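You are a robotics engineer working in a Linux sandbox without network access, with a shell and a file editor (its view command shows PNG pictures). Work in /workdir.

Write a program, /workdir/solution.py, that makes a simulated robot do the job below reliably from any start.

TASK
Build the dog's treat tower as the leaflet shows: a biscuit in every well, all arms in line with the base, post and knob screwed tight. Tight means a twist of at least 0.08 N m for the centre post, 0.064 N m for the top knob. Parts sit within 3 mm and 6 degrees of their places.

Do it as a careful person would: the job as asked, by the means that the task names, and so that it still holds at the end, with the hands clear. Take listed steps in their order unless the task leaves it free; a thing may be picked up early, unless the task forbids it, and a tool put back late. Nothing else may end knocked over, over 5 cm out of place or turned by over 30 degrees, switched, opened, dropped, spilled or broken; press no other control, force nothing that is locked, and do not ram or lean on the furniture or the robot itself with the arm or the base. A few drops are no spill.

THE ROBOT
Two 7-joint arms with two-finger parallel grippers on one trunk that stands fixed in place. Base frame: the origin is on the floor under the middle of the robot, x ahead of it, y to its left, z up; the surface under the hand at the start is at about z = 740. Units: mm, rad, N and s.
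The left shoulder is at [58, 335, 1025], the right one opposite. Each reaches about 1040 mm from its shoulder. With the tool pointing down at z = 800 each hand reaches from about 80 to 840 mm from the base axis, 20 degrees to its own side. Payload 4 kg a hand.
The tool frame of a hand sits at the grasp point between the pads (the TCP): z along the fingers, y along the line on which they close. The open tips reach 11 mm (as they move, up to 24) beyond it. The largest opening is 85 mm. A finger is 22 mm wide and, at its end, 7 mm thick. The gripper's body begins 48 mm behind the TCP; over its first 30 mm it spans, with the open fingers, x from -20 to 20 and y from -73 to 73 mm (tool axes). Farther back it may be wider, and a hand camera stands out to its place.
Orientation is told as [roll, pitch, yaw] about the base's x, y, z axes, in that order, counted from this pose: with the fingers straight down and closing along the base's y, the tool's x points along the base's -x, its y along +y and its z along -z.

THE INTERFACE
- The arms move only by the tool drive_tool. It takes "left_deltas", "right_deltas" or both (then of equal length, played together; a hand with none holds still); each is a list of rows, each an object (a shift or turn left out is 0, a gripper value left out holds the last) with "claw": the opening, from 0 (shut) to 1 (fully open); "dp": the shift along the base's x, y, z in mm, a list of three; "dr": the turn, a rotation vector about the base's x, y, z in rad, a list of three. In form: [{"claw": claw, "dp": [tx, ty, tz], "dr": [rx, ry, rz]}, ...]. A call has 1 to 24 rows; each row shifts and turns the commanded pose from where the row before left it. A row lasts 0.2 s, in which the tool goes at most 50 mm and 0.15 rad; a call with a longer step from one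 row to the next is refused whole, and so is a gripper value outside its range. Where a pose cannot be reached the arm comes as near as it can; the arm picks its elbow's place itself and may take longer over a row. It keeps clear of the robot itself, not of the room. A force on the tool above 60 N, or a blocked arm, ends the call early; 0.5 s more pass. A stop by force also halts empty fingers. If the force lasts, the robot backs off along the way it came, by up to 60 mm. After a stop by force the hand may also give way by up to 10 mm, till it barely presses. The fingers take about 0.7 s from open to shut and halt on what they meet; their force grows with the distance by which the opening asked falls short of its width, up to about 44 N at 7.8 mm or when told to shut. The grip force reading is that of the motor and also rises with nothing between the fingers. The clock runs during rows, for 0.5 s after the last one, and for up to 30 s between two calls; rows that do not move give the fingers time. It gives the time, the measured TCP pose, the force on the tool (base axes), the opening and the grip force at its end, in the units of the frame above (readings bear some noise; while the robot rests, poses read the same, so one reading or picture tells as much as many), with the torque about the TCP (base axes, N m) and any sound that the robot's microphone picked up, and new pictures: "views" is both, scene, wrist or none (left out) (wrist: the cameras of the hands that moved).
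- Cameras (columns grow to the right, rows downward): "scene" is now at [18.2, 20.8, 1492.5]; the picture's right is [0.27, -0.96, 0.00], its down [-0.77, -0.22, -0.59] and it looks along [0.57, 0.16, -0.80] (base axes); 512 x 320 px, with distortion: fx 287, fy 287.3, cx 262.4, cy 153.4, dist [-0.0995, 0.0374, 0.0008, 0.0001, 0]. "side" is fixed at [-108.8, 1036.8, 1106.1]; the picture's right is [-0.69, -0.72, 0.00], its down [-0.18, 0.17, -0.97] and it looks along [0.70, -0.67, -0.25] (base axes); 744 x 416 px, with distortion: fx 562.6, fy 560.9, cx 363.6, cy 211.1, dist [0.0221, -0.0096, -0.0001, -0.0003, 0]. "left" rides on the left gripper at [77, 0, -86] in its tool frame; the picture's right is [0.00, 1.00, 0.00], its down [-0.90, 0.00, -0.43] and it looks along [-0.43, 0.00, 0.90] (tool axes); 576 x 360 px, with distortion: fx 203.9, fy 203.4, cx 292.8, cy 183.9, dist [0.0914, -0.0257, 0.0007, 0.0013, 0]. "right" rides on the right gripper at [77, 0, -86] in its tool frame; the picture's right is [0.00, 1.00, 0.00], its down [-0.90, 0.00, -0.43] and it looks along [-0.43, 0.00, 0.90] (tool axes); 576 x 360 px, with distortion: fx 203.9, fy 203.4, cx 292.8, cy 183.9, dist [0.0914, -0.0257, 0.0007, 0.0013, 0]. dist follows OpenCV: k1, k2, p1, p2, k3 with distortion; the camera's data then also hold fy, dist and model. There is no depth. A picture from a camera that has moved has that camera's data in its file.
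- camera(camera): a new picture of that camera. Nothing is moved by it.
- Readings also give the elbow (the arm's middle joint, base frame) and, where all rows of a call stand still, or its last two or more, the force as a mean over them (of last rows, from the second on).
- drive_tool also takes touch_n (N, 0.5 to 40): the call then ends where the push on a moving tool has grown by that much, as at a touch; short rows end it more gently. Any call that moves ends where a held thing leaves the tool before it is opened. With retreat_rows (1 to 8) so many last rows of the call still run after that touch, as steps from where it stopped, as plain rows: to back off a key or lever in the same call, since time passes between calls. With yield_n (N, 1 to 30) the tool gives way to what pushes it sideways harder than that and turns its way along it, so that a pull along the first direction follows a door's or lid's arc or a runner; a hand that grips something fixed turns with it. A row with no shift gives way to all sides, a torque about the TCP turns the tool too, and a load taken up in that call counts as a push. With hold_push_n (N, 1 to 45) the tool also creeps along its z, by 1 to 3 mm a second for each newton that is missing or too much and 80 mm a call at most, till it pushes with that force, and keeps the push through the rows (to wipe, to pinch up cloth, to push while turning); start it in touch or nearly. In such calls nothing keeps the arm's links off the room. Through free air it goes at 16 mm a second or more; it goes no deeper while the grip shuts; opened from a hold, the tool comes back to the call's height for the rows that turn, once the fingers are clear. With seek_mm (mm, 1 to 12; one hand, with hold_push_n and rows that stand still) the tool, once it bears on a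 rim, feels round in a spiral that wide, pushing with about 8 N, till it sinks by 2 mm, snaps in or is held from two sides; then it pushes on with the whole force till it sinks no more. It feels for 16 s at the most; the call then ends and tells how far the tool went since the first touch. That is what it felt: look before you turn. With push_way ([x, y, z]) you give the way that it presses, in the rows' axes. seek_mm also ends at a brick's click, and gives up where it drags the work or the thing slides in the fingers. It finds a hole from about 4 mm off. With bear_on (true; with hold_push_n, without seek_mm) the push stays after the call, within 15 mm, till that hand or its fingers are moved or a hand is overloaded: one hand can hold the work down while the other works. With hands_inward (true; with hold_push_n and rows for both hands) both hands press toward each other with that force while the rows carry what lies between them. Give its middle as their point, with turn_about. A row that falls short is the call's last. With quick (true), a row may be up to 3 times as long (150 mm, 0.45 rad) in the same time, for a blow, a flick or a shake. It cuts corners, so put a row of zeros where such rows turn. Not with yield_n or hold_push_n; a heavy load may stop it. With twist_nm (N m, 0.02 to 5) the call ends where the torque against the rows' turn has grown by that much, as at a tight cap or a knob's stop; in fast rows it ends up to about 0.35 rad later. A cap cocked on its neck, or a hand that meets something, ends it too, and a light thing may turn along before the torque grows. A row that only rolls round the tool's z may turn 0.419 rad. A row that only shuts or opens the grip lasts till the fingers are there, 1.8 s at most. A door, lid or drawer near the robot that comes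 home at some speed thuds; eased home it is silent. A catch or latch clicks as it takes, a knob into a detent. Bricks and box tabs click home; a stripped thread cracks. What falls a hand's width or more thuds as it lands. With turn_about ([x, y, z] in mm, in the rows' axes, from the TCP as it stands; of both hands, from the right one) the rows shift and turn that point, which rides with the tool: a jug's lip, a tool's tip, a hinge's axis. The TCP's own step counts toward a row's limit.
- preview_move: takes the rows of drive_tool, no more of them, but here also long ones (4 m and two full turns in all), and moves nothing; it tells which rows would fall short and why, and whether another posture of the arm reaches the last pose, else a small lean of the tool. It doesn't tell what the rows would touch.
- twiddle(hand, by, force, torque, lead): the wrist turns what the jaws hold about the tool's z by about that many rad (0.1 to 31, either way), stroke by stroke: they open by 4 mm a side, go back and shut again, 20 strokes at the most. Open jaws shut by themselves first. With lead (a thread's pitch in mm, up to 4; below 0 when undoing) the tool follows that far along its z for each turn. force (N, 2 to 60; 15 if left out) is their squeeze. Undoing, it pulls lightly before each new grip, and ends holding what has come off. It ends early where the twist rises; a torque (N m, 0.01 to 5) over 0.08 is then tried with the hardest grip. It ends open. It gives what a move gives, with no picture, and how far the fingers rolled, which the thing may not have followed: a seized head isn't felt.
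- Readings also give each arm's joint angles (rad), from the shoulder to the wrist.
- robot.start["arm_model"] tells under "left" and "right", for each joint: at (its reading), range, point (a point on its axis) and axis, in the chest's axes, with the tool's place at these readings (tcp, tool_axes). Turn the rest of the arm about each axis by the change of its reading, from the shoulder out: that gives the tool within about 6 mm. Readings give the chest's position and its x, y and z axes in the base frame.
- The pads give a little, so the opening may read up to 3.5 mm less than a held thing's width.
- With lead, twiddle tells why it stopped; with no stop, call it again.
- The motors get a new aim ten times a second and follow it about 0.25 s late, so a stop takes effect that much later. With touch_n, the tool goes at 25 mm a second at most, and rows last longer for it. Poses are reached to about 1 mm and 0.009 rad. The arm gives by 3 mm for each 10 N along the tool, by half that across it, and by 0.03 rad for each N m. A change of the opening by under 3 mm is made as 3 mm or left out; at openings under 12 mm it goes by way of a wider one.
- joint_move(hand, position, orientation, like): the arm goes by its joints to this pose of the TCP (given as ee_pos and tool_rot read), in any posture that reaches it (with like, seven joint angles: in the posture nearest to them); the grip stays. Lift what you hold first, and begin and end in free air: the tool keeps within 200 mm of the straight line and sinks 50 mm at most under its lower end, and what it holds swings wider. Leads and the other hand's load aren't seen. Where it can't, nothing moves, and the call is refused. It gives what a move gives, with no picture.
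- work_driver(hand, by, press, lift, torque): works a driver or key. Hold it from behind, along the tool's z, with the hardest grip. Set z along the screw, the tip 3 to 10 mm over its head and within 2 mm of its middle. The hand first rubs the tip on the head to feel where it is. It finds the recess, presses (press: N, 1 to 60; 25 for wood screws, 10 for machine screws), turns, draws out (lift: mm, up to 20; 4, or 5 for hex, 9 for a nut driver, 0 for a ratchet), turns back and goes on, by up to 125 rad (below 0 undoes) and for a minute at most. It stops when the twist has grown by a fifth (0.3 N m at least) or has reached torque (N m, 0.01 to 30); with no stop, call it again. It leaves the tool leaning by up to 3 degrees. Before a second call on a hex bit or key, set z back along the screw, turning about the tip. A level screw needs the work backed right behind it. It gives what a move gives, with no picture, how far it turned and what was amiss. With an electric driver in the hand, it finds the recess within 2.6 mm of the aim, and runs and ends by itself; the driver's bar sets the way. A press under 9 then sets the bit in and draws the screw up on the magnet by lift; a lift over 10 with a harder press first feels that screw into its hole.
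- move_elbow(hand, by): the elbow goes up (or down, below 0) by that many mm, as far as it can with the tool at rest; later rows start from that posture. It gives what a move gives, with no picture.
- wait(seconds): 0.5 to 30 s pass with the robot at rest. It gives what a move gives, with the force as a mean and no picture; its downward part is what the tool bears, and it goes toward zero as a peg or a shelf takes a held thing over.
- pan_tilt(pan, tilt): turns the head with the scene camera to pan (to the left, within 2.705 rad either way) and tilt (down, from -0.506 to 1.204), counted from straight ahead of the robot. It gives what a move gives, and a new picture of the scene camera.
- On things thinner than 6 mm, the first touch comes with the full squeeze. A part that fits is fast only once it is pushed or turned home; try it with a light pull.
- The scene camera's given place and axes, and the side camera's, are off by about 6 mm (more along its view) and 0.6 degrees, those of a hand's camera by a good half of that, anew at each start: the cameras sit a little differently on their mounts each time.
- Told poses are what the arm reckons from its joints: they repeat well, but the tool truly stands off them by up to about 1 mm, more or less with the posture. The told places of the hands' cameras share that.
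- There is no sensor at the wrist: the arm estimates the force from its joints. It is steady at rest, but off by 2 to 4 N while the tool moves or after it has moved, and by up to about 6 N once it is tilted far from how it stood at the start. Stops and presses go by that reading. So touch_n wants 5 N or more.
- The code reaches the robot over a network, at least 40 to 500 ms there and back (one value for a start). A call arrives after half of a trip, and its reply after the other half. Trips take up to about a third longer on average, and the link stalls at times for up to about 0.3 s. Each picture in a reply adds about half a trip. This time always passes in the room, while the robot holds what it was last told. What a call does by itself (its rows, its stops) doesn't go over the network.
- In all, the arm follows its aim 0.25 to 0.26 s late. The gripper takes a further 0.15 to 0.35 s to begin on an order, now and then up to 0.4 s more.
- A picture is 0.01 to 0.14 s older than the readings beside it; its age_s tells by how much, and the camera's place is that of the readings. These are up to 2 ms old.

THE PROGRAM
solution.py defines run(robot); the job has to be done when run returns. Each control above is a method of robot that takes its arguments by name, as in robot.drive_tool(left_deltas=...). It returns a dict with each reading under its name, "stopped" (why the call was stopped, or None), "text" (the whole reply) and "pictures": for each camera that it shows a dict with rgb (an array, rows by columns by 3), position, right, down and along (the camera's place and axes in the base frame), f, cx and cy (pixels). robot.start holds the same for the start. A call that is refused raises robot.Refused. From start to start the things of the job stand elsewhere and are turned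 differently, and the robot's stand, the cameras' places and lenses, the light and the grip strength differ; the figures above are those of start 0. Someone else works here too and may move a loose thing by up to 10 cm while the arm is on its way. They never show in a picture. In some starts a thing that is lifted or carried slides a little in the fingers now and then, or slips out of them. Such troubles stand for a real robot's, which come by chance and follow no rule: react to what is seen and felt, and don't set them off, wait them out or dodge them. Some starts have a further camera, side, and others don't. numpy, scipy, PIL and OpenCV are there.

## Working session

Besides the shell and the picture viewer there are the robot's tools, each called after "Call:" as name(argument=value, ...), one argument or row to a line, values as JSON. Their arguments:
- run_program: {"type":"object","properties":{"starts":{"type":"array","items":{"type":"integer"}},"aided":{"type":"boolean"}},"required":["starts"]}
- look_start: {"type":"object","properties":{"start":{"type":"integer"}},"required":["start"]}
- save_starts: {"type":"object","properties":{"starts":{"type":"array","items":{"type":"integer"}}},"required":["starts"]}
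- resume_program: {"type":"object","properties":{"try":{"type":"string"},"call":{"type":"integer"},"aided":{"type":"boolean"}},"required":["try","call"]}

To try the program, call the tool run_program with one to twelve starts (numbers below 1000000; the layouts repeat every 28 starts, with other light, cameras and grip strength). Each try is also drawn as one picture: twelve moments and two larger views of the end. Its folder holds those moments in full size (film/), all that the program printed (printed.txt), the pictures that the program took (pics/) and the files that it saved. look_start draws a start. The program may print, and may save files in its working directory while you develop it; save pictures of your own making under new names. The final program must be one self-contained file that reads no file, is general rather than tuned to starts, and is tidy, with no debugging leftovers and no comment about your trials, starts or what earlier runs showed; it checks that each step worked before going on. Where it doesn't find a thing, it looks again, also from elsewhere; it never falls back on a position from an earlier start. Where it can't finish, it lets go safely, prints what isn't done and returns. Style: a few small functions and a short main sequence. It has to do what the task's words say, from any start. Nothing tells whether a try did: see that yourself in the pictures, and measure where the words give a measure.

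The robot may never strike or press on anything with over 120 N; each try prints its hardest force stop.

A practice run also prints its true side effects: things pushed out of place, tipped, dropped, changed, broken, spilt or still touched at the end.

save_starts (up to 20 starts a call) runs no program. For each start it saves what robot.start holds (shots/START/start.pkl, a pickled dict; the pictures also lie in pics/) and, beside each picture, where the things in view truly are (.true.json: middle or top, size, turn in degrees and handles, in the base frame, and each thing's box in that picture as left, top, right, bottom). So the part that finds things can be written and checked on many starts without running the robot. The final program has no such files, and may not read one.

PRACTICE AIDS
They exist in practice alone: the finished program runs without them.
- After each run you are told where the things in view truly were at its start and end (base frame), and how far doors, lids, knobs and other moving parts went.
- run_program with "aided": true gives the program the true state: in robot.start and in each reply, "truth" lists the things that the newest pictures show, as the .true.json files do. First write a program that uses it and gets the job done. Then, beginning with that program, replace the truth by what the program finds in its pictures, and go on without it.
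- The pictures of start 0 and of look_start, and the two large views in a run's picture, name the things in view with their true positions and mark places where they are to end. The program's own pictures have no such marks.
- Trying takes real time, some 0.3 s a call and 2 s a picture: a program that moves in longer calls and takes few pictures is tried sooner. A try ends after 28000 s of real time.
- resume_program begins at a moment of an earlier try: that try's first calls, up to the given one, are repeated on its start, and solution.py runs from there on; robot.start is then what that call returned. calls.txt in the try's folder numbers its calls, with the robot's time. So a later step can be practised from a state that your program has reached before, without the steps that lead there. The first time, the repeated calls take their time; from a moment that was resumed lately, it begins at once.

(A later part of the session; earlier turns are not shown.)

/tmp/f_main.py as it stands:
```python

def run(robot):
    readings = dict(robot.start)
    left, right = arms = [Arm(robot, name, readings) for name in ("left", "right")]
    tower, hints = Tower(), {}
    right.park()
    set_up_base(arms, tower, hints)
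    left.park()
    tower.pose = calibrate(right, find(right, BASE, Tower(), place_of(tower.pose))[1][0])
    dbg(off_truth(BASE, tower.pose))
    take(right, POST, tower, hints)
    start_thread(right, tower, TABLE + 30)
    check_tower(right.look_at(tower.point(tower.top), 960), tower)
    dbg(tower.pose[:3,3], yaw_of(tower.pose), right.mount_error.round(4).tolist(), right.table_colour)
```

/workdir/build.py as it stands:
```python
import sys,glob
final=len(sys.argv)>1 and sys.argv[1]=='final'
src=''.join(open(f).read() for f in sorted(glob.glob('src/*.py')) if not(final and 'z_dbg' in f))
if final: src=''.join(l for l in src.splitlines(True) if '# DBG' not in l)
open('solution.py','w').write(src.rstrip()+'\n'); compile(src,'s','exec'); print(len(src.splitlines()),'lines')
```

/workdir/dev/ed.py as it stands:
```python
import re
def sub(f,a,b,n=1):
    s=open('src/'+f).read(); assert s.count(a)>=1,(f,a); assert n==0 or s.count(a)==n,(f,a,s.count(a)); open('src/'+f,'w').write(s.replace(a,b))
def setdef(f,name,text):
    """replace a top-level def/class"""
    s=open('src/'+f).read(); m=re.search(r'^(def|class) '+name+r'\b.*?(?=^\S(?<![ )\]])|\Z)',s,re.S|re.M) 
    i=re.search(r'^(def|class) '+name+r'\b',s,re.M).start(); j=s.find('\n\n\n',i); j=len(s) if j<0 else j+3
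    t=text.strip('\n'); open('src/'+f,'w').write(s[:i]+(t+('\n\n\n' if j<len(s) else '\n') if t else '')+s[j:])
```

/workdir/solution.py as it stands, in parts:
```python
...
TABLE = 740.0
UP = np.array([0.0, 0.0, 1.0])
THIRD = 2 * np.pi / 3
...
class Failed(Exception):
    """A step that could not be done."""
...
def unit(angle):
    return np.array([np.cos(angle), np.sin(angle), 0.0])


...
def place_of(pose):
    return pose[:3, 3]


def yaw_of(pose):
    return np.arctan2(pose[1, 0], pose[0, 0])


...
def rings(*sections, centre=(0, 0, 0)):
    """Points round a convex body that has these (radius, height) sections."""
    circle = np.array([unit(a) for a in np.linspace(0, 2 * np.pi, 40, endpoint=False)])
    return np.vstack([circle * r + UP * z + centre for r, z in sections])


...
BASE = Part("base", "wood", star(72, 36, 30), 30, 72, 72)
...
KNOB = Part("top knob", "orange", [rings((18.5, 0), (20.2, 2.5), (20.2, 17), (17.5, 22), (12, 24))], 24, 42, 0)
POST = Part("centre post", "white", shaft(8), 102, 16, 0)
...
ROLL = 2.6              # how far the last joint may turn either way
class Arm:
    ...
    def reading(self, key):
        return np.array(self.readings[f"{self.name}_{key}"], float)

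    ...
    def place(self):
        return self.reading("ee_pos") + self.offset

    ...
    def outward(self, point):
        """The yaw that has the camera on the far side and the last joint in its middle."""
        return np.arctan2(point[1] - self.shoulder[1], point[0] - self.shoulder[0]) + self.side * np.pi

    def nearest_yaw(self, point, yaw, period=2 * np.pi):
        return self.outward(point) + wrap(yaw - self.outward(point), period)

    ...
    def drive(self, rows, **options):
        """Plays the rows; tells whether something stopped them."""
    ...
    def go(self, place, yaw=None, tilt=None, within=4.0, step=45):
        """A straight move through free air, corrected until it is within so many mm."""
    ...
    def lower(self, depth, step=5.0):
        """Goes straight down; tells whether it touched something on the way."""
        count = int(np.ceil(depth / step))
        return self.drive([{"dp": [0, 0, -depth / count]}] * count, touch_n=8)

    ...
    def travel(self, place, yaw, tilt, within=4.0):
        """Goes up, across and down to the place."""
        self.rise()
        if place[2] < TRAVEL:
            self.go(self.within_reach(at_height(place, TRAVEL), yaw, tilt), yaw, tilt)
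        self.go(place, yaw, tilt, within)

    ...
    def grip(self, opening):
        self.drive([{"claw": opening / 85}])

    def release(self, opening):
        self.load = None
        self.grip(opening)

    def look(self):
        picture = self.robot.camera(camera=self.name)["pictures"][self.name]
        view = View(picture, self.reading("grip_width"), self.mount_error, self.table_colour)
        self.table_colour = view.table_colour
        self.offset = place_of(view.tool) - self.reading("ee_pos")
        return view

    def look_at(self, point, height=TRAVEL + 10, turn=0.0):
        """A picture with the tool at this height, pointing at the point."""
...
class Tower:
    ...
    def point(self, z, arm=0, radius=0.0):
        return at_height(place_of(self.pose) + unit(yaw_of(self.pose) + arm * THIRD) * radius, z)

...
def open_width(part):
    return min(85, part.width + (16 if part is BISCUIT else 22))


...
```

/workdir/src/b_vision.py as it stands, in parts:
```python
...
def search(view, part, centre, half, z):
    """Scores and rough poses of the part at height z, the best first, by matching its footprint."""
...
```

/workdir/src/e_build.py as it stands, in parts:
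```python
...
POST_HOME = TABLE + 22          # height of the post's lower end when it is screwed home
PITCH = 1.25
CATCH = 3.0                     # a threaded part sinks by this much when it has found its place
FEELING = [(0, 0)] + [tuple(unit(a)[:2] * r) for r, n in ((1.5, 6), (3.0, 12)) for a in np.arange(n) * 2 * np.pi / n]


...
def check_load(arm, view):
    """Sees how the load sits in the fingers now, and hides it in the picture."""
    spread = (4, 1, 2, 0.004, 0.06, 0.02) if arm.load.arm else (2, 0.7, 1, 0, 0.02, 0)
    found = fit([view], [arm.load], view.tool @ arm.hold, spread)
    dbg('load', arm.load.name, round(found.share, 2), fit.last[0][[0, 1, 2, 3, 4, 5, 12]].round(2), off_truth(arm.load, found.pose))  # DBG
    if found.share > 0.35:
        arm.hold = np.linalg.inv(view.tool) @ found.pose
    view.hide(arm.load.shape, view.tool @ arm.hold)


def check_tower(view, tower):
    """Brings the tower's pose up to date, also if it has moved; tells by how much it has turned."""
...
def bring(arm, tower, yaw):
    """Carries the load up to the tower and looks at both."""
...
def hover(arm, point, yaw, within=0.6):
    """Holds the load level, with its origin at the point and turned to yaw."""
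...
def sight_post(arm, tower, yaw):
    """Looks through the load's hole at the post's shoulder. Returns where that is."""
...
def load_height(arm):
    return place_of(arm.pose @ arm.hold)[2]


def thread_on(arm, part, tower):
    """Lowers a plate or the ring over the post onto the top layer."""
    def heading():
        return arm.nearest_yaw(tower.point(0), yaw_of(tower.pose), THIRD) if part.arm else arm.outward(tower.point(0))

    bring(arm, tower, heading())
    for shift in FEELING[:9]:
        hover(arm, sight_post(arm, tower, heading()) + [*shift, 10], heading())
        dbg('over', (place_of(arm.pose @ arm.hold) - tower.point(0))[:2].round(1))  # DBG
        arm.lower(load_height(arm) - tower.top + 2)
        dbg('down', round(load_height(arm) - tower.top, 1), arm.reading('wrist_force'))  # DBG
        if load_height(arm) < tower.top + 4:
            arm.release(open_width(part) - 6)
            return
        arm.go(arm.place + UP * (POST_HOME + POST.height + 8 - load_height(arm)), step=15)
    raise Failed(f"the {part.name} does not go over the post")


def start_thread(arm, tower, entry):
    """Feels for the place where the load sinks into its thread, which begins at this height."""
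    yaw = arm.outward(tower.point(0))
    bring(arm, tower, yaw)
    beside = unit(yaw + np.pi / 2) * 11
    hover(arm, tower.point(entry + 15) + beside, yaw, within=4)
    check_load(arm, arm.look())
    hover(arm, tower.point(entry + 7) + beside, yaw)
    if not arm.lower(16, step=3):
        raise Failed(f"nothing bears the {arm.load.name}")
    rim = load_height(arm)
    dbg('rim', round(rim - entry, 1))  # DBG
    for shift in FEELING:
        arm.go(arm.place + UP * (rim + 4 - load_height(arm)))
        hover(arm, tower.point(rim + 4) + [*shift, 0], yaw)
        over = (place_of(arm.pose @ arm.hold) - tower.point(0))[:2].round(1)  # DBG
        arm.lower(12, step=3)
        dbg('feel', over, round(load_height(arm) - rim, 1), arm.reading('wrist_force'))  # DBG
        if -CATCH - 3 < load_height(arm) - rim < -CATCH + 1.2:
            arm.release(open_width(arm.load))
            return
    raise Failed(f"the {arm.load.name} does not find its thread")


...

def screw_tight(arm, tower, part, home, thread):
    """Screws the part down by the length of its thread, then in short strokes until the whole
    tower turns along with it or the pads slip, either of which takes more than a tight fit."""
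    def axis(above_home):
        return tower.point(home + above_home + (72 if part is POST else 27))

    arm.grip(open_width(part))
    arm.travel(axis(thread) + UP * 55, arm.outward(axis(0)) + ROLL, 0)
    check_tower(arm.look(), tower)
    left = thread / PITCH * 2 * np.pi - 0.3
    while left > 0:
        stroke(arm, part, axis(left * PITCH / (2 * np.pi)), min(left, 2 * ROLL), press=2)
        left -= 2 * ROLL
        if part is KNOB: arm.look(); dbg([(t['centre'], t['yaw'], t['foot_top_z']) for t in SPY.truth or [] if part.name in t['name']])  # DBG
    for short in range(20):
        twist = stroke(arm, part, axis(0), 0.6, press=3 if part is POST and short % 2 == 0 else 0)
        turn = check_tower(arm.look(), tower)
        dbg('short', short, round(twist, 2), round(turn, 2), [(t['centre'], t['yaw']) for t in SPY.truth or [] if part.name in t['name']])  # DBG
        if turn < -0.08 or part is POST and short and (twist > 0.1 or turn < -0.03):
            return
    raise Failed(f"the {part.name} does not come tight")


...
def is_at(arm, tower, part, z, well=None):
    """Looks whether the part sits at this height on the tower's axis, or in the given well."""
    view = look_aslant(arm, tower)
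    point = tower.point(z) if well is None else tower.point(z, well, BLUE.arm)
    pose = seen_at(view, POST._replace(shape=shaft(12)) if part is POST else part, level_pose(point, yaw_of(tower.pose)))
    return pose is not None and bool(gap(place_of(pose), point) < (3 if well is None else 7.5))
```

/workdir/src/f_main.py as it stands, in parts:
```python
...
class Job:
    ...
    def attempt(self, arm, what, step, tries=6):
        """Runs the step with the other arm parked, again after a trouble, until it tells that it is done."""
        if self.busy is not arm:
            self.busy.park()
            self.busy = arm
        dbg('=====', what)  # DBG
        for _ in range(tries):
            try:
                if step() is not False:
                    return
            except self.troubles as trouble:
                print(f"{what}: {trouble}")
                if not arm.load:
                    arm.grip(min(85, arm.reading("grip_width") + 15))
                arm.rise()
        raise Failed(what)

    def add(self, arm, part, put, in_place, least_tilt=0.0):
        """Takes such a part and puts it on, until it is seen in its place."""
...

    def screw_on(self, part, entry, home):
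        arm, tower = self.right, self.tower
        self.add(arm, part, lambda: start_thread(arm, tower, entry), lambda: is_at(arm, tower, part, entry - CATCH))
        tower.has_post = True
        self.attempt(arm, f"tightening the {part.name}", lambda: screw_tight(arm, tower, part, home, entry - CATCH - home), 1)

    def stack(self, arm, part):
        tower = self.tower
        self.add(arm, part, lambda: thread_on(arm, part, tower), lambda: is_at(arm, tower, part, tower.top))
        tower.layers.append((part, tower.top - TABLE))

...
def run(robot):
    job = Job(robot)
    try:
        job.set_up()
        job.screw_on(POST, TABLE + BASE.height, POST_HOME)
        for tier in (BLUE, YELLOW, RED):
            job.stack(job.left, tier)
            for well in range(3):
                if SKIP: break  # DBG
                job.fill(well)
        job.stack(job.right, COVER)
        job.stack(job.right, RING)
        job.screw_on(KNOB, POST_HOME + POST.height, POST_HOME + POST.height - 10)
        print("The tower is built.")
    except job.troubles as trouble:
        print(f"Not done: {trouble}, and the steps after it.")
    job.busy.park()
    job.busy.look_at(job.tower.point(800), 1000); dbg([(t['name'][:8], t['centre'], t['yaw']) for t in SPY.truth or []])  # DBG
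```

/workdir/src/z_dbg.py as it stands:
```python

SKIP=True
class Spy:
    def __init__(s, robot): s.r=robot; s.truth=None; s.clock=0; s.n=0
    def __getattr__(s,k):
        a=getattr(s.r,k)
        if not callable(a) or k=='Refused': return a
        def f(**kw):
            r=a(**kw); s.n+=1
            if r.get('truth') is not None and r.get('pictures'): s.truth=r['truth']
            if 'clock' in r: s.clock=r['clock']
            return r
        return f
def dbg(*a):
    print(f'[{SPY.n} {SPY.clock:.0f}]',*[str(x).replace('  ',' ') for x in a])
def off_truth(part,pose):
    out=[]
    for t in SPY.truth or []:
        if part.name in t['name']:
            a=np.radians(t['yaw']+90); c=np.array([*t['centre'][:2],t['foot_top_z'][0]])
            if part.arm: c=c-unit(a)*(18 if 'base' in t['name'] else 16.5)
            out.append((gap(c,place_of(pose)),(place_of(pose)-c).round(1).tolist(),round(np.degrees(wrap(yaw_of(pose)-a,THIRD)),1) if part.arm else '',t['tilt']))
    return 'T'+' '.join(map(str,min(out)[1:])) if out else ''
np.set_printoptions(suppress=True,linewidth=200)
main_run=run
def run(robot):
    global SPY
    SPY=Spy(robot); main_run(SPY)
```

View /workdir/v/a.png

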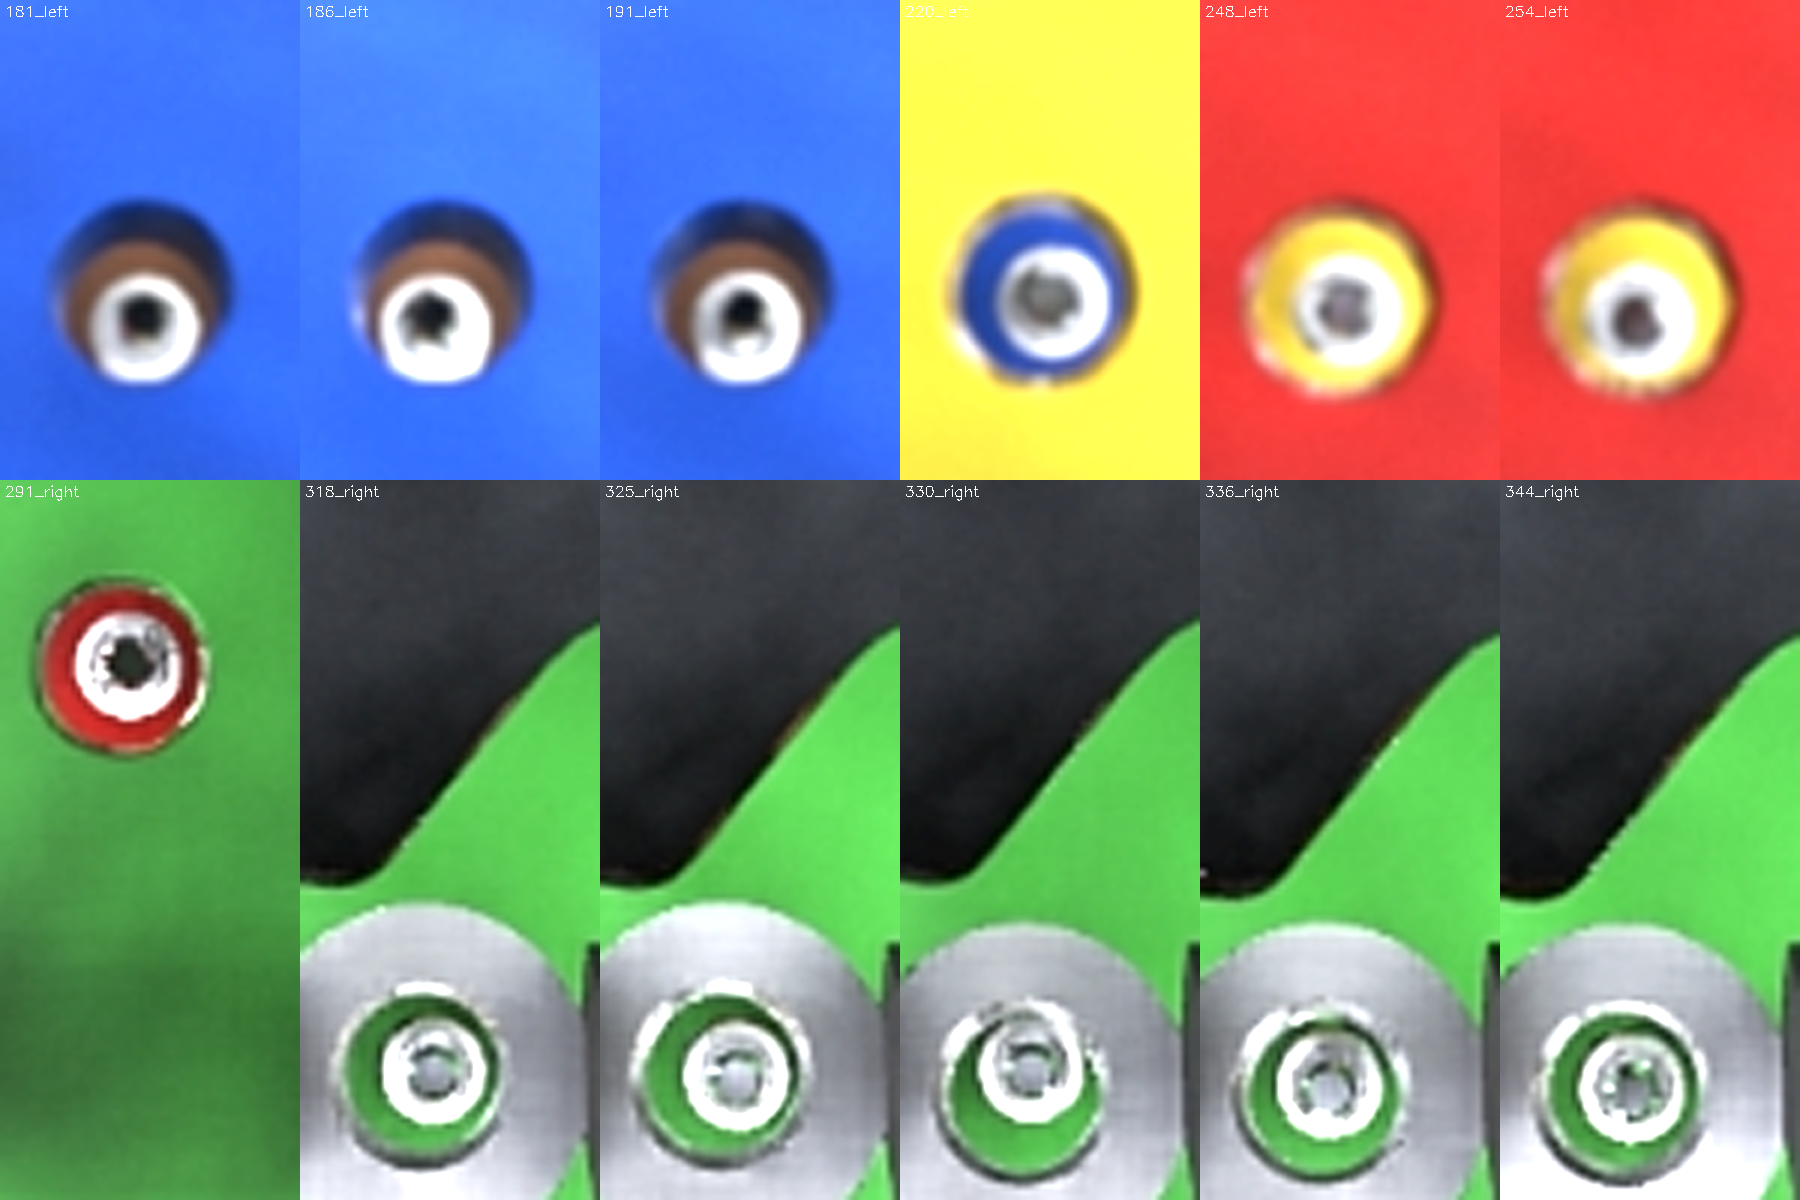

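```bash
cd /workdir; cat > /tmp/e2.py <<'E'
exec(open('dev/ed.py').read())
setdef('e_build.py','thread_on','''
def rub(arm):
    """Rubs the load lightly round on what it rests on; tells whether it has dropped."""
    rest = arm.place[2]
    for step in np.diff([(0, 0, 0)] + [(*shift, -2) for shift in spiral(1.1)], axis=0):
        arm.drive([{"dp": step.tolist()}])
        dbg('rub', (arm.place - [0, 0, rest]).round(1), arm.reading('wrist_force'))  # DBG
        if arm.place[2] < rest - 1.3:
            return True
    return False


def thread_on(arm, part, tower):
    """Lowers a plate or the ring over the post onto the top layer."""
    def heading():
        return arm.nearest_yaw(tower.point(0), yaw_of(tower.pose), THIRD) if part.arm else arm.outward(tower.point(0))

    def goes_down():
        arm.lower(load_height(arm) - tower.top + 2)
        dbg('down', (place_of(arm.pose @ arm.hold) - tower.point(tower.top)).round(1), arm.reading('wrist_force'))  # DBG
        return load_height(arm) < tower.top + 5.5

    bring(arm, tower, heading())
    for _ in range(3):
        hover(arm, sight_post(arm, tower, heading()) + UP * 10, heading())
        dbg('over', (place_of(arm.pose @ arm.hold) - tower.point(0))[:2].round(1))  # DBG
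        if goes_down() or rub(arm) and goes_down():
            arm.release(open_width(part) - 6)
            return
        arm.go(arm.place + UP * (POST_TIP + 8 - load_height(arm)), step=15)
    raise Failed(f"the {part.name} does not go over the post")
''')
sub('e_build.py','''PITCH = 1.25
''','''POST_TIP = POST_HOME + POST.height
''')
sub('e_build.py','''FEELING = [(0, 0)] + [tuple(unit(a)[:2] * r) for r, n in ((1.5, 6), (3.0, 12)) for a in np.arange(n) * 2 * np.pi / n]
''','''
# A threaded part, the heights of its underside where its thread begins and ends, its turns
# between them, and the TCP's height above its underside for screwing.
Thread = namedtuple("Thread", "part entry home turns grip")
POST_THREAD = Thread(POST, TABLE + BASE.height, POST_HOME, 4, 72)
KNOB_THREAD = Thread(KNOB, POST_TIP, POST_TIP - 12, 6, 27)


def spiral(step):
    """Shifts that feel round a spot in two rings."""
    return [(0, 0)] + [unit(angle)[:2] * ring * step for ring in (1, 2) for angle in np.linspace(0, 2 * np.pi, 6 * ring, False)]
''')
sub('e_build.py','for shift in FEELING:','for shift in spiral(1.5):')
setdef('e_build.py','stroke','''
def stroke(arm, tower, thread, left, angle, press=0.0):
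    """Turns the part clockwise by the angle, when it has so much left to go, and opens again.
    Returns the torque that opening let go."""
    lead = (thread.entry - CATCH - thread.home) / (2 * np.pi * thread.turns)
    axis = tower.point(thread.home + thread.grip + left * lead)
    start = arm.outward(axis) + angle / 2
    count = int(np.ceil(abs(start - arm.yaw) / 0.4))
    if count > 2:
        arm.drive([{"dr": [0, 0, (start - arm.yaw) / count]}] * count)
    arm.go(axis, start, 0, within=0.8)
    arm.grip(0)
    if not -5 < arm.reading("grip_width") - thread.part.width < 3:
        raise Failed(f"the fingers have not got the {thread.part.name}")
    count = int(np.ceil(angle / (0.4 if angle > 1 else 0.15)))
    arm.drive([{"dp": [0, 0, -press]}] + [{"dr": [0, 0, -angle / count], "dp": [0, 0, -lead * angle / count]}] * count)
    torque = arm.reading("wrist_torque")[2]
    arm.grip(thread.part.width + 15)
    return torque - arm.reading("wrist_torque")[2]
''')
setdef('e_build.py','screw_tight','''
def screw_tight(arm, tower, thread, strokes):
    """Uses up the long strokes, then goes on in short ones until the whole tower turns along
    or the pads slip on the post, either of which takes more than the twist that is asked."""
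    part = thread.part
    arm.grip(open_width(part))
    arm.travel(tower.point(thread.entry + thread.grip + 52), arm.outward(tower.point(0)) + ROLL * bool(strokes), 0)
    check_tower(arm.look(), tower)
    while strokes:
        stroke(arm, tower, thread, sum(strokes), strokes[0], press=2)
        strokes.pop(0)
    for short in range(10):
        twist = stroke(arm, tower, thread, 0, 0.6, press=3 if part is POST and short % 2 == 0 else 0)
        turn = check_tower(arm.look(), tower)
        dbg('short', short, round(twist, 2), round(turn, 2))  # DBG
        if turn < -0.07 or part is POST and short and (twist > 0.1 or turn < -0.03):
            return
    raise Failed(f"the {part.name} does not come tight")
''')
s=open('src/f_main.py').read(); i=s.index('    def screw_on'); j=s.index('    def stack')
s=s[:i]+'''    def screw_on(self, thread):
        arm, tower, part = self.right, self.tower, thread.part
        self.add(arm, part, lambda: start_thread(arm, tower, thread.entry), lambda: is_at(arm, tower, part, thread.entry - CATCH))
        tower.has_post = True
        angle = 2 * np.pi * thread.turns - 0.3
        strokes = list(np.diff([*np.arange(0, angle, 2 * ROLL), angle]))
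        self.attempt(arm, f"tightening the {part.name}", lambda: screw_tight(arm, tower, thread, strokes), 3)

'''+s[j:]
s=s.replace('job.screw_on(POST, TABLE + BASE.height, POST_HOME)','job.screw_on(POST_THREAD)').replace('job.screw_on(KNOB, POST_HOME + POST.height, POST_HOME + POST.height - 10)','job.screw_on(KNOB_THREAD)')
s=s.replace('''                print(f"{what}: {trouble}")
''','''                print(f"{what}: {trouble}")
                dbg('TROUBLE', trouble)  # DBG
''')
s=s.replace('''    job.busy.look_at(job.tower.point(800), 1000); dbg([(t['name'][:8], t['centre'], t['yaw']) for t in SPY.truth or []])  # DBG''','''    job.busy.look_at(job.tower.point(800), 1000); dbg('END', SPY.truth)  # DBG''')
open('src/f_main.py','w').write(s)
sub('e_build.py','else (2, 0.7, 1, 0, 0.02, 0)','else (2, 0.7, 2, 0, 0.03, 0)')
sub('z_dbg.py','SKIP=True','SKIP=False')
sub('z_dbg.py',"for x in a])","for x in a],file=open('log.txt','a'))")
sub('z_dbg.py',"            if 'clock' in r:","""            if r.get('truth') and r.get('pictures'):
                odd=[(t['name'],t['centre'],t['tilt']) for t in r['truth'] if t['tilt']>3 or t['centre'][2]<740]
                if odd: dbg('ODD',odd)
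            if 'thud' in r.get('text','') or 'crack' in r.get('text',''): dbg('SOUND',[l for l in r['text'].splitlines() if 'thud' in l or 'crack' in l])
            if 'clock' in r:""")
E
python3 /tmp/e2.py && python3 build.py; grep -n "PITCH\|FEELING" solution.py
```

```text
1025 lines
```

Call:
run_program(
  starts=[1,2,3,4,5,6,7,8],
  aided=true,
)

```text
start 1: the program ran to its end; ended at 1071 s after 565 calls; force stops 0; side effects: none; picture: runs/020_start1/film.png
truly, at the start (base frame, mm): puzzle base middle [716.0, -42.0, 755.0], turned -87.0 degrees; blue tier middle [730.0, 468.0, 750.0], turned -146.0 degrees; round biscuit middle [574.0, -215.0, 750.0], turned -99.0 degrees; round biscuit middle [565.0, -271.0, 750.0], turned -82.0 degrees; round biscuit middle [556.0, -326.0, 750.0], turned -65.0 degrees; yellow tier middle [564.0, 210.0, 750.0], turned 94.0 degrees; round biscuit middle [613.0, -222.0, 750.0], turned -59.0 degrees; round biscuit middle [604.0, -277.0, 750.0], turned -42.0 degrees; round biscuit middle [595.0, -332.0, 750.0], turned -25.0 degrees; red tier middle [761.0, 219.0, 750.0], turned 173.0 degrees; round biscuit middle [653.0, -228.0, 750.0], turned -19.0 degrees; round biscuit middle [644.0, -283.0, 750.0], turned -2.0 degrees; round biscuit middle [635.0, -339.0, 750.0], turned 15.0 degrees; green cover middle [792.0, -261.0, 746.0], turned -95.0 degrees; spacer ring middle [695.0, -464.0, 745.0], turned -146.0 degrees; centre post middle [782.0, -421.0, 795.0], turned -98.0 degrees
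truly, at the end (base frame, mm): puzzle base middle [617.0, -11.0, 755.0], turned -102.0 degrees; blue tier middle [589.0, -20.0, 780.0], turned 138.0 degrees; round biscuit middle [666.0, -23.0, 782.0], turned -114.0 degrees; round biscuit middle [667.0, -21.0, 802.0], turned -101.0 degrees; round biscuit middle [665.0, -21.0, 822.0], turned -77.0 degrees; yellow tier middle [594.0, 8.0, 800.0], turned 19.0 degrees; round biscuit middle [580.0, 56.0, 782.0], turned 29.0 degrees; round biscuit middle [579.0, 55.0, 802.0], turned 56.0 degrees; round biscuit middle [578.0, 55.0, 822.0], turned 75.0 degrees; red tier middle [589.0, -20.0, 820.0], turned 139.0 degrees; round biscuit middle [555.0, -57.0, 782.0], turned 15.0 degrees; round biscuit middle [555.0, -58.0, 802.0], turned 37.0 degrees; round biscuit middle [557.0, -57.0, 822.0], turned 61.0 degrees; green cover middle [615.0, -10.0, 836.0], turned -101.0 degrees; spacer ring middle [599.0, -8.0, 847.0], turned -112.0 degrees; centre post middle [599.0, -7.0, 813.0], turned -78.0 degrees
The tower is built.

start 2: the program ran to its end; ended at 873 s after 586 calls; force stops 0; side effects: none; picture: runs/020_start2/film.png
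truly, at the start (base frame, mm): puzzle base middle [705.0, 16.0, 755.0], turned -84.0 degrees; blue tier middle [656.0, 470.0, 750.0], turned 94.0 degrees; round biscuit middle [552.0, -203.0, 750.0], turned -107.0 degrees; round biscuit middle [535.0, -257.0, 750.0], turned -90.0 degrees; round biscuit middle [519.0, -310.0, 750.0], turned -73.0 degrees; yellow tier middle [568.0, 239.0, 750.0], turned -91.0 degrees; round biscuit middle [590.0, -215.0, 750.0], turned -67.0 degrees; round biscuit middle [574.0, -268.0, 750.0], turned -50.0 degrees; round biscuit middle [557.0, -322.0, 750.0], turned -33.0 degrees; red tier middle [792.0, 258.0, 750.0], turned -24.0 degrees; round biscuit middle [628.0, -227.0, 750.0], turned -27.0 degrees; round biscuit middle [612.0, -280.0, 750.0], turned -10.0 degrees; round biscuit middle [596.0, -334.0, 750.0], turned 7.0 degrees; green cover middle [795.0, -194.0, 746.0], turned -89.0 degrees; spacer ring middle [827.0, -373.0, 745.0], turned -46.0 degrees; centre post middle [744.0, -366.0, 795.0], turned -85.0 degrees
truly, at the end (base frame, mm): puzzle base middle [628.0, -6.0, 755.0], turned -97.0 degrees; blue tier middle [603.0, 12.0, 780.0], turned 23.0 degrees; round biscuit middle [677.0, -12.0, 782.0], turned -117.0 degrees; round biscuit middle [676.0, -12.0, 802.0], turned -109.0 degrees; round biscuit middle [676.0, -13.0, 822.0], turned -87.0 degrees; yellow tier middle [626.0, -6.0, 800.0], turned -97.0 degrees; round biscuit middle [583.0, 59.0, 782.0], turned 44.0 degrees; round biscuit middle [584.0, 57.0, 802.0], turned 58.0 degrees; round biscuit middle [583.0, 58.0, 822.0], turned 80.0 degrees; red tier middle [626.0, -6.0, 820.0], turned -97.0 degrees; round biscuit middle [569.0, -55.0, 782.0],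 turned 18.0 degrees; round biscuit middle [570.0, -57.0, 802.0], turned 41.0 degrees; round biscuit middle [571.0, -55.0, 822.0], turned 64.0 degrees; green cover middle [626.0, -6.0, 836.0], turned -98.0 degrees; spacer ring middle [610.0, -4.0, 847.0], turned -18.0 degrees; centre post middle [610.0, -4.0, 813.0], turned -66.0 degrees
putting on the red tier: the tower is not to be seen
The tower is built.

start 3: the program ran to its end; ended at 888 s after 592 calls; force stops 0; side effects: none; picture: runs/020_start3/film.png
truly, at the start (base frame, mm): puzzle base middle [672.0, -25.0, 755.0], turned -92.0 degrees; blue tier middle [599.0, 450.0, 750.0], turned 61.0 degrees; round biscuit middle [525.0, -225.0, 750.0], turned -87.0 degrees; round biscuit middle [528.0, -281.0, 750.0], turned -70.0 degrees; round biscuit middle [531.0, -336.0, 750.0], turned -53.0 degrees; yellow tier middle [567.0, 211.0, 750.0], turned -86.0 degrees; round biscuit middle [565.0, -222.0, 750.0], turned -47.0 degrees; round biscuit middle [568.0, -278.0, 750.0], turned -30.0 degrees; round biscuit middle [571.0, -334.0, 750.0], turned -13.0 degrees; red tier middle [780.0, 217.0, 750.0], turned -23.0 degrees; round biscuit middle [605.0, -220.0, 750.0], turned -7.0 degrees; round biscuit middle [608.0, -276.0, 750.0], turned 10.0 degrees; round biscuit middle [611.0, -332.0, 750.0], turned 27.0 degrees; green cover middle [799.0, -227.0, 746.0], turned -179.0 degrees; spacer ring middle [569.0, -544.0, 745.0], turned -117.0 degrees; centre post middle [799.0, -385.0, 795.0], turned -55.0 degrees
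truly, at the end (base frame, mm): puzzle base middle [613.0, -32.0, 755.0], turned -104.0 degrees; blue tier middle [590.0, -12.0, 780.0], turned 17.0 degrees; round biscuit middle [549.0, -76.0, 782.0], turned -56.0 degrees; round biscuit middle [551.0, -76.0, 802.0], turned -32.0 degrees; round biscuit middle [552.0, -76.0, 822.0], turned -8.0 degrees; yellow tier middle [612.0, -32.0, 800.0], turned -102.0 degrees; round biscuit middle [576.0, 38.0, 782.0], turned 50.0 degrees; round biscuit middle [575.0, 36.0, 802.0], turned 74.0 degrees; round biscuit middle [574.0, 36.0, 822.0], turned 98.0 degrees; red tier middle [611.0, -32.0, 820.0], turned -102.0 degrees; round biscuit middle [663.0, -43.0, 782.0], turned -31.0 degrees; round biscuit middle [661.0, -42.0, 802.0], turned -1.0 degrees; round biscuit middle [660.0, -42.0, 822.0], turned 16.0 degrees; green cover middle [612.0, -31.0, 836.0], turned -102.0 degrees; spacer ring middle [595.0, -28.0, 847.0], turned -76.0 degrees; centre post middle [595.0, -28.0, 813.0], turned -35.0 degrees
The tower is built.

start 4: the program ran to its end; ended at 845 s after 579 calls; force stops 0; side effects: none; picture: runs/020_start4/film.png
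truly, at the start (base frame, mm): puzzle base middle [643.0, 93.0, 755.0], turned -89.0 degrees; blue tier middle [677.0, 585.0, 750.0], turned -36.0 degrees; round biscuit middle [565.0, -93.0, 750.0], turned -113.0 degrees; round biscuit middle [544.0, -144.0, 750.0], turned -96.0 degrees; round biscuit middle [522.0, -196.0, 750.0], turned -79.0 degrees; yellow tier middle [566.0, 308.0, 750.0], turned -89.0 degrees; round biscuit middle [602.0, -108.0, 750.0], turned -73.0 degrees; round biscuit middle [580.0, -160.0, 750.0], turned -56.0 degrees; round biscuit middle [559.0, -211.0, 750.0], turned -39.0 degrees; red tier middle [785.0, 333.0, 750.0], turned -61.0 degrees; round biscuit middle [639.0, -124.0, 750.0], turned -33.0 degrees; round biscuit middle [617.0, -176.0, 750.0], turned -16.0 degrees; round biscuit middle [595.0, -227.0, 750.0], turned 1.0 degrees; green cover middle [798.0, -185.0, 746.0], turned 74.0 degrees; spacer ring middle [681.0, -472.0, 745.0], turned 164.0 degrees; centre post middle [770.0, -350.0, 795.0], turned -115.0 degrees
truly, at the end (base frame, mm): puzzle base middle [580.0, 69.0, 755.0], turned -100.0 degrees; blue tier middle [579.0, 69.0, 780.0], turned -99.0 degrees; round biscuit middle [627.0, 62.0, 782.0], turned -125.0 degrees; round biscuit middle [628.0, 63.0, 802.0], turned -104.0 degrees; round biscuit middle [627.0, 64.0, 822.0], turned -82.0 degrees; yellow tier middle [579.0, 69.0, 800.0], turned -98.0 degrees; round biscuit middle [536.0, 135.0, 782.0], turned 36.0 degrees; round biscuit middle [537.0, 133.0, 802.0], turned 56.0 degrees; round biscuit middle [536.0, 134.0, 822.0], turned 73.0 degrees; red tier middle [579.0, 70.0, 820.0], turned -98.0 degrees; round biscuit middle [518.0, 19.0, 782.0],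 turned -6.0 degrees; round biscuit middle [521.0, 20.0, 802.0], turned 16.0 degrees; round biscuit middle [523.0, 20.0, 822.0], turned 40.0 degrees; green cover middle [552.0, 59.0, 836.0], turned 143.0 degrees; spacer ring middle [563.0, 72.0, 847.0], turned -167.0 degrees; centre post middle [562.0, 72.0, 813.0], turned -90.0 degrees
The tower is built.

start 5: the program ran to its end; ended at 846 s after 558 calls; force stops 0; side effects: none; picture: runs/020_start5/film.png
truly, at the start (base frame, mm): puzzle base middle [545.0, 14.0, 755.0], turned 177.0 degrees; blue tier middle [567.0, 468.0, 750.0], turned -8.0 degrees; round biscuit middle [495.0, -149.0, 750.0], turned -94.0 degrees; round biscuit middle [491.0, -205.0, 750.0], turned -77.0 degrees; round biscuit middle [487.0, -260.0, 750.0], turned -60.0 degrees; yellow tier middle [527.0, 214.0, 750.0], turned -95.0 degrees; round biscuit middle [535.0, -151.0, 750.0], turned -54.0 degrees; round biscuit middle [531.0, -207.0, 750.0], turned -37.0 degrees; round biscuit middle [527.0, -263.0, 750.0], turned -20.0 degrees; red tier middle [739.0, 223.0, 750.0], turned 78.0 degrees; round biscuit middle [575.0, -154.0, 750.0], turned -14.0 degrees; round biscuit middle [571.0, -210.0, 750.0], turned 3.0 degrees; round biscuit middle [567.0, -266.0, 750.0], turned 20.0 degrees; green cover middle [743.0, -212.0, 746.0], turned -109.0 degrees; spacer ring middle [579.0, -444.0, 745.0], turned 148.0 degrees; centre post middle [709.0, -391.0, 795.0], turned -122.0 degrees
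truly, at the end (base frame, mm): puzzle base middle [543.0, 14.0, 755.0], turned 166.0 degrees; blue tier middle [563.0, 36.0, 780.0], turned -73.0 degrees; round biscuit middle [533.0, -33.0, 782.0], turned -41.0 degrees; round biscuit middle [500.0, 75.0, 802.0], turned -138.0 degrees; round biscuit middle [498.0, 73.0, 822.0], turned -121.0 degrees; yellow tier middle [563.0, 36.0, 800.0], turned -72.0 degrees; round biscuit middle [612.0, 50.0, 782.0], turned -62.0 degrees; round biscuit middle [612.0, 51.0, 802.0], turned -39.0 degrees; round biscuit middle [609.0, 53.0, 822.0], turned -14.0 degrees; red tier middle [534.0, 42.0, 820.0], turned 49.0 degrees; round biscuit middle [500.0, 76.0, 782.0], turned -64.0 degrees; round biscuit middle [534.0, -33.0, 802.0], turned 66.0 degrees; round biscuit middle [534.0, -34.0, 822.0], turned 89.0 degrees; green cover middle [563.0, 37.0, 836.0], turned -71.0 degrees; spacer ring middle [547.0, 32.0, 847.0], turned -170.0 degrees; centre post middle [547.0, 31.0, 813.0], turned -94.0 degrees
The tower is built.

start 6: the program ran to its end; ended at 874 s after 569 calls; force stops 0; side effects: none; picture: runs/020_start6/film.png
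truly, at the start (base frame, mm): puzzle base middle [658.0, 23.0, 755.0], turned -92.0 degrees; blue tier middle [680.0, 502.0, 750.0], turned 22.0 degrees; round biscuit middle [471.0, -158.0, 750.0], turned -96.0 degrees; round biscuit middle [464.0, -214.0, 750.0], turned -79.0 degrees; round biscuit middle [458.0, -269.0, 750.0], turned -62.0 degrees; yellow tier middle [531.0, 256.0, 750.0], turned -88.0 degrees; round biscuit middle [510.0, -162.0, 750.0], turned -56.0 degrees; round biscuit middle [504.0, -218.0, 750.0], turned -39.0 degrees; round biscuit middle [498.0, -274.0, 750.0], turned -22.0 degrees; red tier middle [730.0, 276.0, 750.0], turned -18.0 degrees; round biscuit middle [550.0, -167.0, 750.0], turned -16.0 degrees; round biscuit middle [544.0, -223.0, 750.0], turned 1.0 degrees; round biscuit middle [538.0, -278.0, 750.0], turned 18.0 degrees; green cover middle [741.0, -191.0, 746.0], turned 4.0 degrees; spacer ring middle [476.0, -370.0, 745.0], turned -179.0 degrees; centre post middle [675.0, -346.0, 795.0], turned -75.0 degrees
truly, at the end (base frame, mm): puzzle base middle [600.0, 20.0, 755.0], turned -105.0 degrees; blue tier middle [599.0, 20.0, 780.0], turned -105.0 degrees; round biscuit middle [536.0, -22.0, 782.0], turned -78.0 degrees; round biscuit middle [536.0, -22.0, 802.0], turned -53.0 degrees; round biscuit middle [538.0, -23.0, 822.0], turned -28.0 degrees; yellow tier middle [599.0, 20.0, 800.0], turned -105.0 degrees; round biscuit middle [567.0, 90.0, 782.0], turned 40.0 degrees; round biscuit middle [566.0, 89.0, 802.0], turned 64.0 degrees; round biscuit middle [564.0, 88.0, 822.0], turned 72.0 degrees; red tier middle [599.0, 20.0, 820.0], turned -104.0 degrees; round biscuit middle [650.0, 7.0, 782.0], turned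 -48.0 degrees; round biscuit middle [648.0, 8.0, 802.0], turned -25.0 degrees; round biscuit middle [647.0, 7.0, 822.0], turned -2.0 degrees; green cover middle [578.0, 40.0, 836.0], turned 16.0 degrees; spacer ring middle [582.0, 24.0, 847.0], turned -100.0 degrees; centre post middle [583.0, 24.0, 813.0], turned -54.0 degrees
The tower is built.

start 7: the program ran to its end; ended at 828 s after 597 calls; force stops 0; side effects: none; picture: runs/020_start7/film.png
truly, at the start (base frame, mm): puzzle base middle [681.0, 31.0, 755.0], turned -88.0 degrees; blue tier middle [764.0, 516.0, 750.0], turned -129.0 degrees; round biscuit middle [526.0, -140.0, 750.0], turned -89.0 degrees; round biscuit middle [526.0, -196.0, 750.0], turned -72.0 degrees; round biscuit middle [527.0, -252.0, 750.0], turned -55.0 degrees; yellow tier middle [569.0, 252.0, 750.0], turned -93.0 degrees; round biscuit middle [566.0, -139.0, 750.0], turned -49.0 degrees; round biscuit middle [566.0, -195.0, 750.0], turned -32.0 degrees; round biscuit middle [567.0, -251.0, 750.0], turned -15.0 degrees; red tier middle [767.0, 263.0, 750.0], turned 86.0 degrees; round biscuit middle [606.0, -139.0, 750.0], turned -9.0 degrees; round biscuit middle [606.0, -195.0, 750.0], turned 8.0 degrees; round biscuit middle [607.0, -251.0, 750.0], turned 25.0 degrees; green cover middle [771.0, -185.0, 746.0], turned -80.0 degrees; spacer ring middle [548.0, -343.0, 745.0], turned -77.0 degrees; centre post middle [805.0, -351.0, 795.0], turned -100.0 degrees
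truly, at the end (base frame, mm): puzzle base middle [608.0, 23.0, 755.0], turned -107.0 degrees; blue tier middle [579.0, 16.0, 780.0], turned 134.0 degrees; round biscuit middle [656.0, 7.0, 782.0], turned -129.0 degrees; round biscuit middle [656.0, 9.0, 802.0], turned -94.0 degrees; round biscuit middle [655.0, 9.0, 822.0], turned -81.0 degrees; yellow tier middle [606.0, 24.0, 800.0], turned -106.0 degrees; round biscuit middle [544.0, -15.0, 782.0], turned -29.0 degrees; round biscuit middle [544.0, -16.0, 802.0], turned -5.0 degrees; round biscuit middle [544.0, -19.0, 822.0], turned 18.0 degrees; red tier middle [586.0, 43.0, 820.0], turned 14.0 degrees; round biscuit middle [576.0, 95.0, 782.0], turned 69.0 degrees; round biscuit middle [575.0, 95.0, 802.0], turned 92.0 degrees; round biscuit middle [575.0, 94.0, 822.0], turned 114.0 degrees; green cover middle [606.0, 24.0, 836.0], turned -106.0 degrees; spacer ring middle [591.0, 28.0, 847.0], turned -47.0 degrees; centre post middle [590.0, 28.0, 813.0], turned -75.0 degrees
The tower is built.

start 8: the program ran to its end; ended at 711 s after 549 calls; force stops 0; side effects: none; picture: runs/020_start8/film.png
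truly, at the start (base frame, mm): puzzle base middle [500.0, 82.0, 755.0], turned 180.0 degrees; blue tier middle [696.0, 568.0, 750.0], turned 67.0 degrees; round biscuit middle [426.0, -168.0, 750.0], turned -77.0 degrees; round biscuit middle [439.0, -222.0, 750.0], turned -60.0 degrees; round biscuit middle [452.0, -277.0, 750.0], turned -43.0 degrees; yellow tier middle [443.0, 401.0, 750.0], turned 90.0 degrees; round biscuit middle [465.0, -158.0, 750.0], turned -37.0 degrees; round biscuit middle [478.0, -213.0, 750.0], turned -20.0 degrees; round biscuit middle [491.0, -267.0, 750.0], turned -3.0 degrees; red tier middle [645.0, 312.0, 750.0], turned -120.0 degrees; round biscuit middle [504.0, -149.0, 750.0], turned 3.0 degrees; round biscuit middle [517.0, -204.0, 750.0], turned 20.0 degrees; round biscuit middle [530.0, -258.0, 750.0], turned 37.0 degrees; green cover middle [679.0, -170.0, 746.0], turned -91.0 degrees; spacer ring middle [407.0, -389.0, 745.0], turned -138.0 degrees; centre post middle [725.0, -317.0, 795.0], turned -74.0 degrees
truly, at the end (base frame, mm): puzzle base middle [500.0, 82.0, 755.0], turned 179.0 degrees; blue tier middle [487.0, 108.0, 780.0], turned 59.0 degrees; round biscuit middle [499.0, 34.0, 782.0], turned -13.0 degrees; round biscuit middle [499.0, 34.0, 802.0], turned 9.0 degrees; round biscuit middle [499.0, 34.0, 822.0], turned 32.0 degrees; yellow tier middle [486.0, 108.0, 800.0], turned 59.0 degrees; round biscuit middle [444.0, 133.0, 782.0], turned -87.0 degrees; round biscuit middle [444.0, 133.0, 802.0], turned -64.0 degrees; round biscuit middle [446.0, 132.0, 822.0], turned -42.0 degrees; red tier middle [500.0, 83.0, 820.0], turned 179.0 degrees; round biscuit middle [559.0, 131.0, 782.0], turned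 11.0 degrees; round biscuit middle [560.0, 132.0, 802.0], turned 35.0 degrees; round biscuit middle [560.0, 133.0, 822.0], turned 64.0 degrees; green cover middle [515.0, 108.0, 836.0], turned -61.0 degrees; spacer ring middle [407.0, -389.0, 745.0], turned -138.0 degrees; centre post middle [500.0, 100.0, 813.0], turned -32.0 degrees
putting on the green cover: the green cover is not where it was
putting on the spacer ring: the right hand does not get to [ 399. -389.  920.]
putting on the spacer ring: the right hand does not get to [ 400. -388.  807.]
putting on the spacer ring: the right hand does not get to [ 401. -389.  807.]
putting on the spacer ring: the right hand does not get to [ 400. -388.  807.]
putting on the spacer ring: the right hand does not get to [ 400. -388.  807.]
putting on the spacer ring: the right hand does not get to [ 400. -388.  807.]
Not done: putting on the spacer ring, and the steps after it.
```

```bash
cd /workdir; cat > dev/rep.py <<'E'
import sys,glob,re,ast,numpy as np
def rep(d):
    L=open(d+'/log.txt').read().splitlines(); out=[d.split('/')[-1]]
    end=[l for l in L if '] END ' in l]
    if end and 'None' not in end[-1][-6:]:
        T=ast.literal_eval(end[-1].split(' END ')[1]); post=[t for t in T if 'post' in t['name']]; b=[t for t in T if 'base' in t['name']]
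        if b:
            a=np.radians(b[0]['yaw']+90); u=lambda a:np.array([np.cos(a),np.sin(a)]); c=np.array(b[0]['centre'][:2])-18*u(a)
            if post and post[0]['centre'][2]>805: c=(c+np.array(post[0]['centre'][:2]))/2
            e=[min(np.linalg.norm(np.array(t['centre'][:2])-c-66*u(a+k*2*np.pi/3)) for k in range(3)) for t in T if 'bisc' in t['name']]
            y=[(t['yaw']-b[0]['yaw']+60)%120-60 for t in T if t['size'][0]>100 and 'base' not in t['name']]
            out+=['bisc',np.round(e,1).tolist(),'yaw',y]
    print(*out)
    print('   rubs',[len(re.findall('] rub',s)) for s in '\n'.join(L).split('=====') if 'sight' in s],'sights',sum('] sight' in l for l in L),'feels',sum('] feel' in l for l in L),'short',[' '.join(l.split()[-2:]) for l in L if '] short' in l])
    seen=set()
    for l in L:
        if re.search('LOST|TROUBLE|SOUND|] stop|ODD',l):
            k=l.split(']',1)[1]
            if k not in seen and len(seen)<int(N): print('   ',l[:170])
            seen.add(k)
N=8
for d in sorted(sum([glob.glob(f'runs/{a}*') for a in sys.argv[1:]],[])): rep(d)
E
python3 dev/rep.py 020
```

```text
020_start1 bisc [3.1, 3.2, 1.3, 1.3, 0.7, 1.0, 0.8, 1.8, 2.1] yaw [0.0, 1.0, 1.0, 1.0]
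   rubs [0, 0, 0, 0, 0] sights 5 feels 2 short ['0.36 -0.0', '0.17 -0.13', '0.09 -0.14']
020_start2 bisc [1.4, 0.4, 1.1, 2.5, 0.3, 1.7, 2.1, 0.5, 1.7] yaw [0.0, 0.0, 0.0, -1.0]
   rubs [0, 0, 0, 0, 0] sights 5 feels 2 short ['0.22 -0.02', '0.05 -0.13', '0.33 -0.09']
    [365 529] TROUBLE the tower is not to be seen
020_start3 bisc [0.8, 1.7, 2.7, 2.6, 2.1, 3.1, 3.8, 2.5, 1.9] yaw [1.0, 2.0, 2.0, 2.0]
   rubs [0, 0, 0, 0, 0] sights 5 feels 2 short ['0.22 -0.01', '0.32 -0.02', '0.27 -0.05', '0.25 -0.13']
    [144 238] ODD [('blue tier', [552.0, 58.0, 903.0], 4)]
020_start4 bisc [1.4, 2.5, 3.4, 3.7, 2.8, 3.6, 3.0, 2.0, 3.6] yaw [1.0, 2.0, 2.0, 3.0]
   rubs [0, 0, 0, 0, 0] sights 5 feels 2 short ['0.13 0.0', '0.17 -0.03', '0.19 -0.07', '0.34 -0.09']
020_start5 bisc [1.8, 2.1, 4.4, 1.5, 2.1, 3.9, 1.1, 2.8, 3.0] yaw [1.0, 2.0, 3.0, 3.0]
   rubs [0, 0, 0, 0, 0] sights 5 feels 2 short ['0.22 -0.01', '0.18 -0.05', '0.34 -0.11']
020_start6 bisc [0.4, 0.4, 2.0, 2.3, 1.0, 1.7, 3.5, 1.6, 0.5] yaw [0.0, 0.0, 1.0, 1.0]
   rubs [0, 0, 0, 0, 0] sights 5 feels 2 short ['0.22 -0.01', '0.15 -0.12', '0.14 -0.11']
020_start7 bisc [3.1, 2.5, 1.5, 2.7, 2.1, 2.8, 2.6, 2.6, 1.7] yaw [1.0, 1.0, 1.0, 1.0]
   rubs [1, 12, 0, 0, 0] sights 5 feels 2 short ['0.15 -0.01', '0.08 -0.06', '0.25 -0.09']
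020_start8 bisc [0.0, 0.0, 0.0, 1.1, 1.1, 3.1, 1.5, 2.1, 2.3] yaw [0.0, 0.0, 0.0, 0.0]
   rubs [1, 0, 1, 0] sights 5 feels 1 short ['0.14 -0.01', '0.12 -0.01']
    [339 463] ODD [('red tier', [498.0, 83.0, 921.0], 4)]
    [433 573] TROUBLE the green cover is not where it was
    [474 624] TROUBLE the right hand does not get to [ 399. -389. 920.]
    [487 640] TROUBLE the right hand does not get to [ 400. -388. 807.]
    [502 656] TROUBLE the right hand does not get to [ 401. -389. 807.]
```

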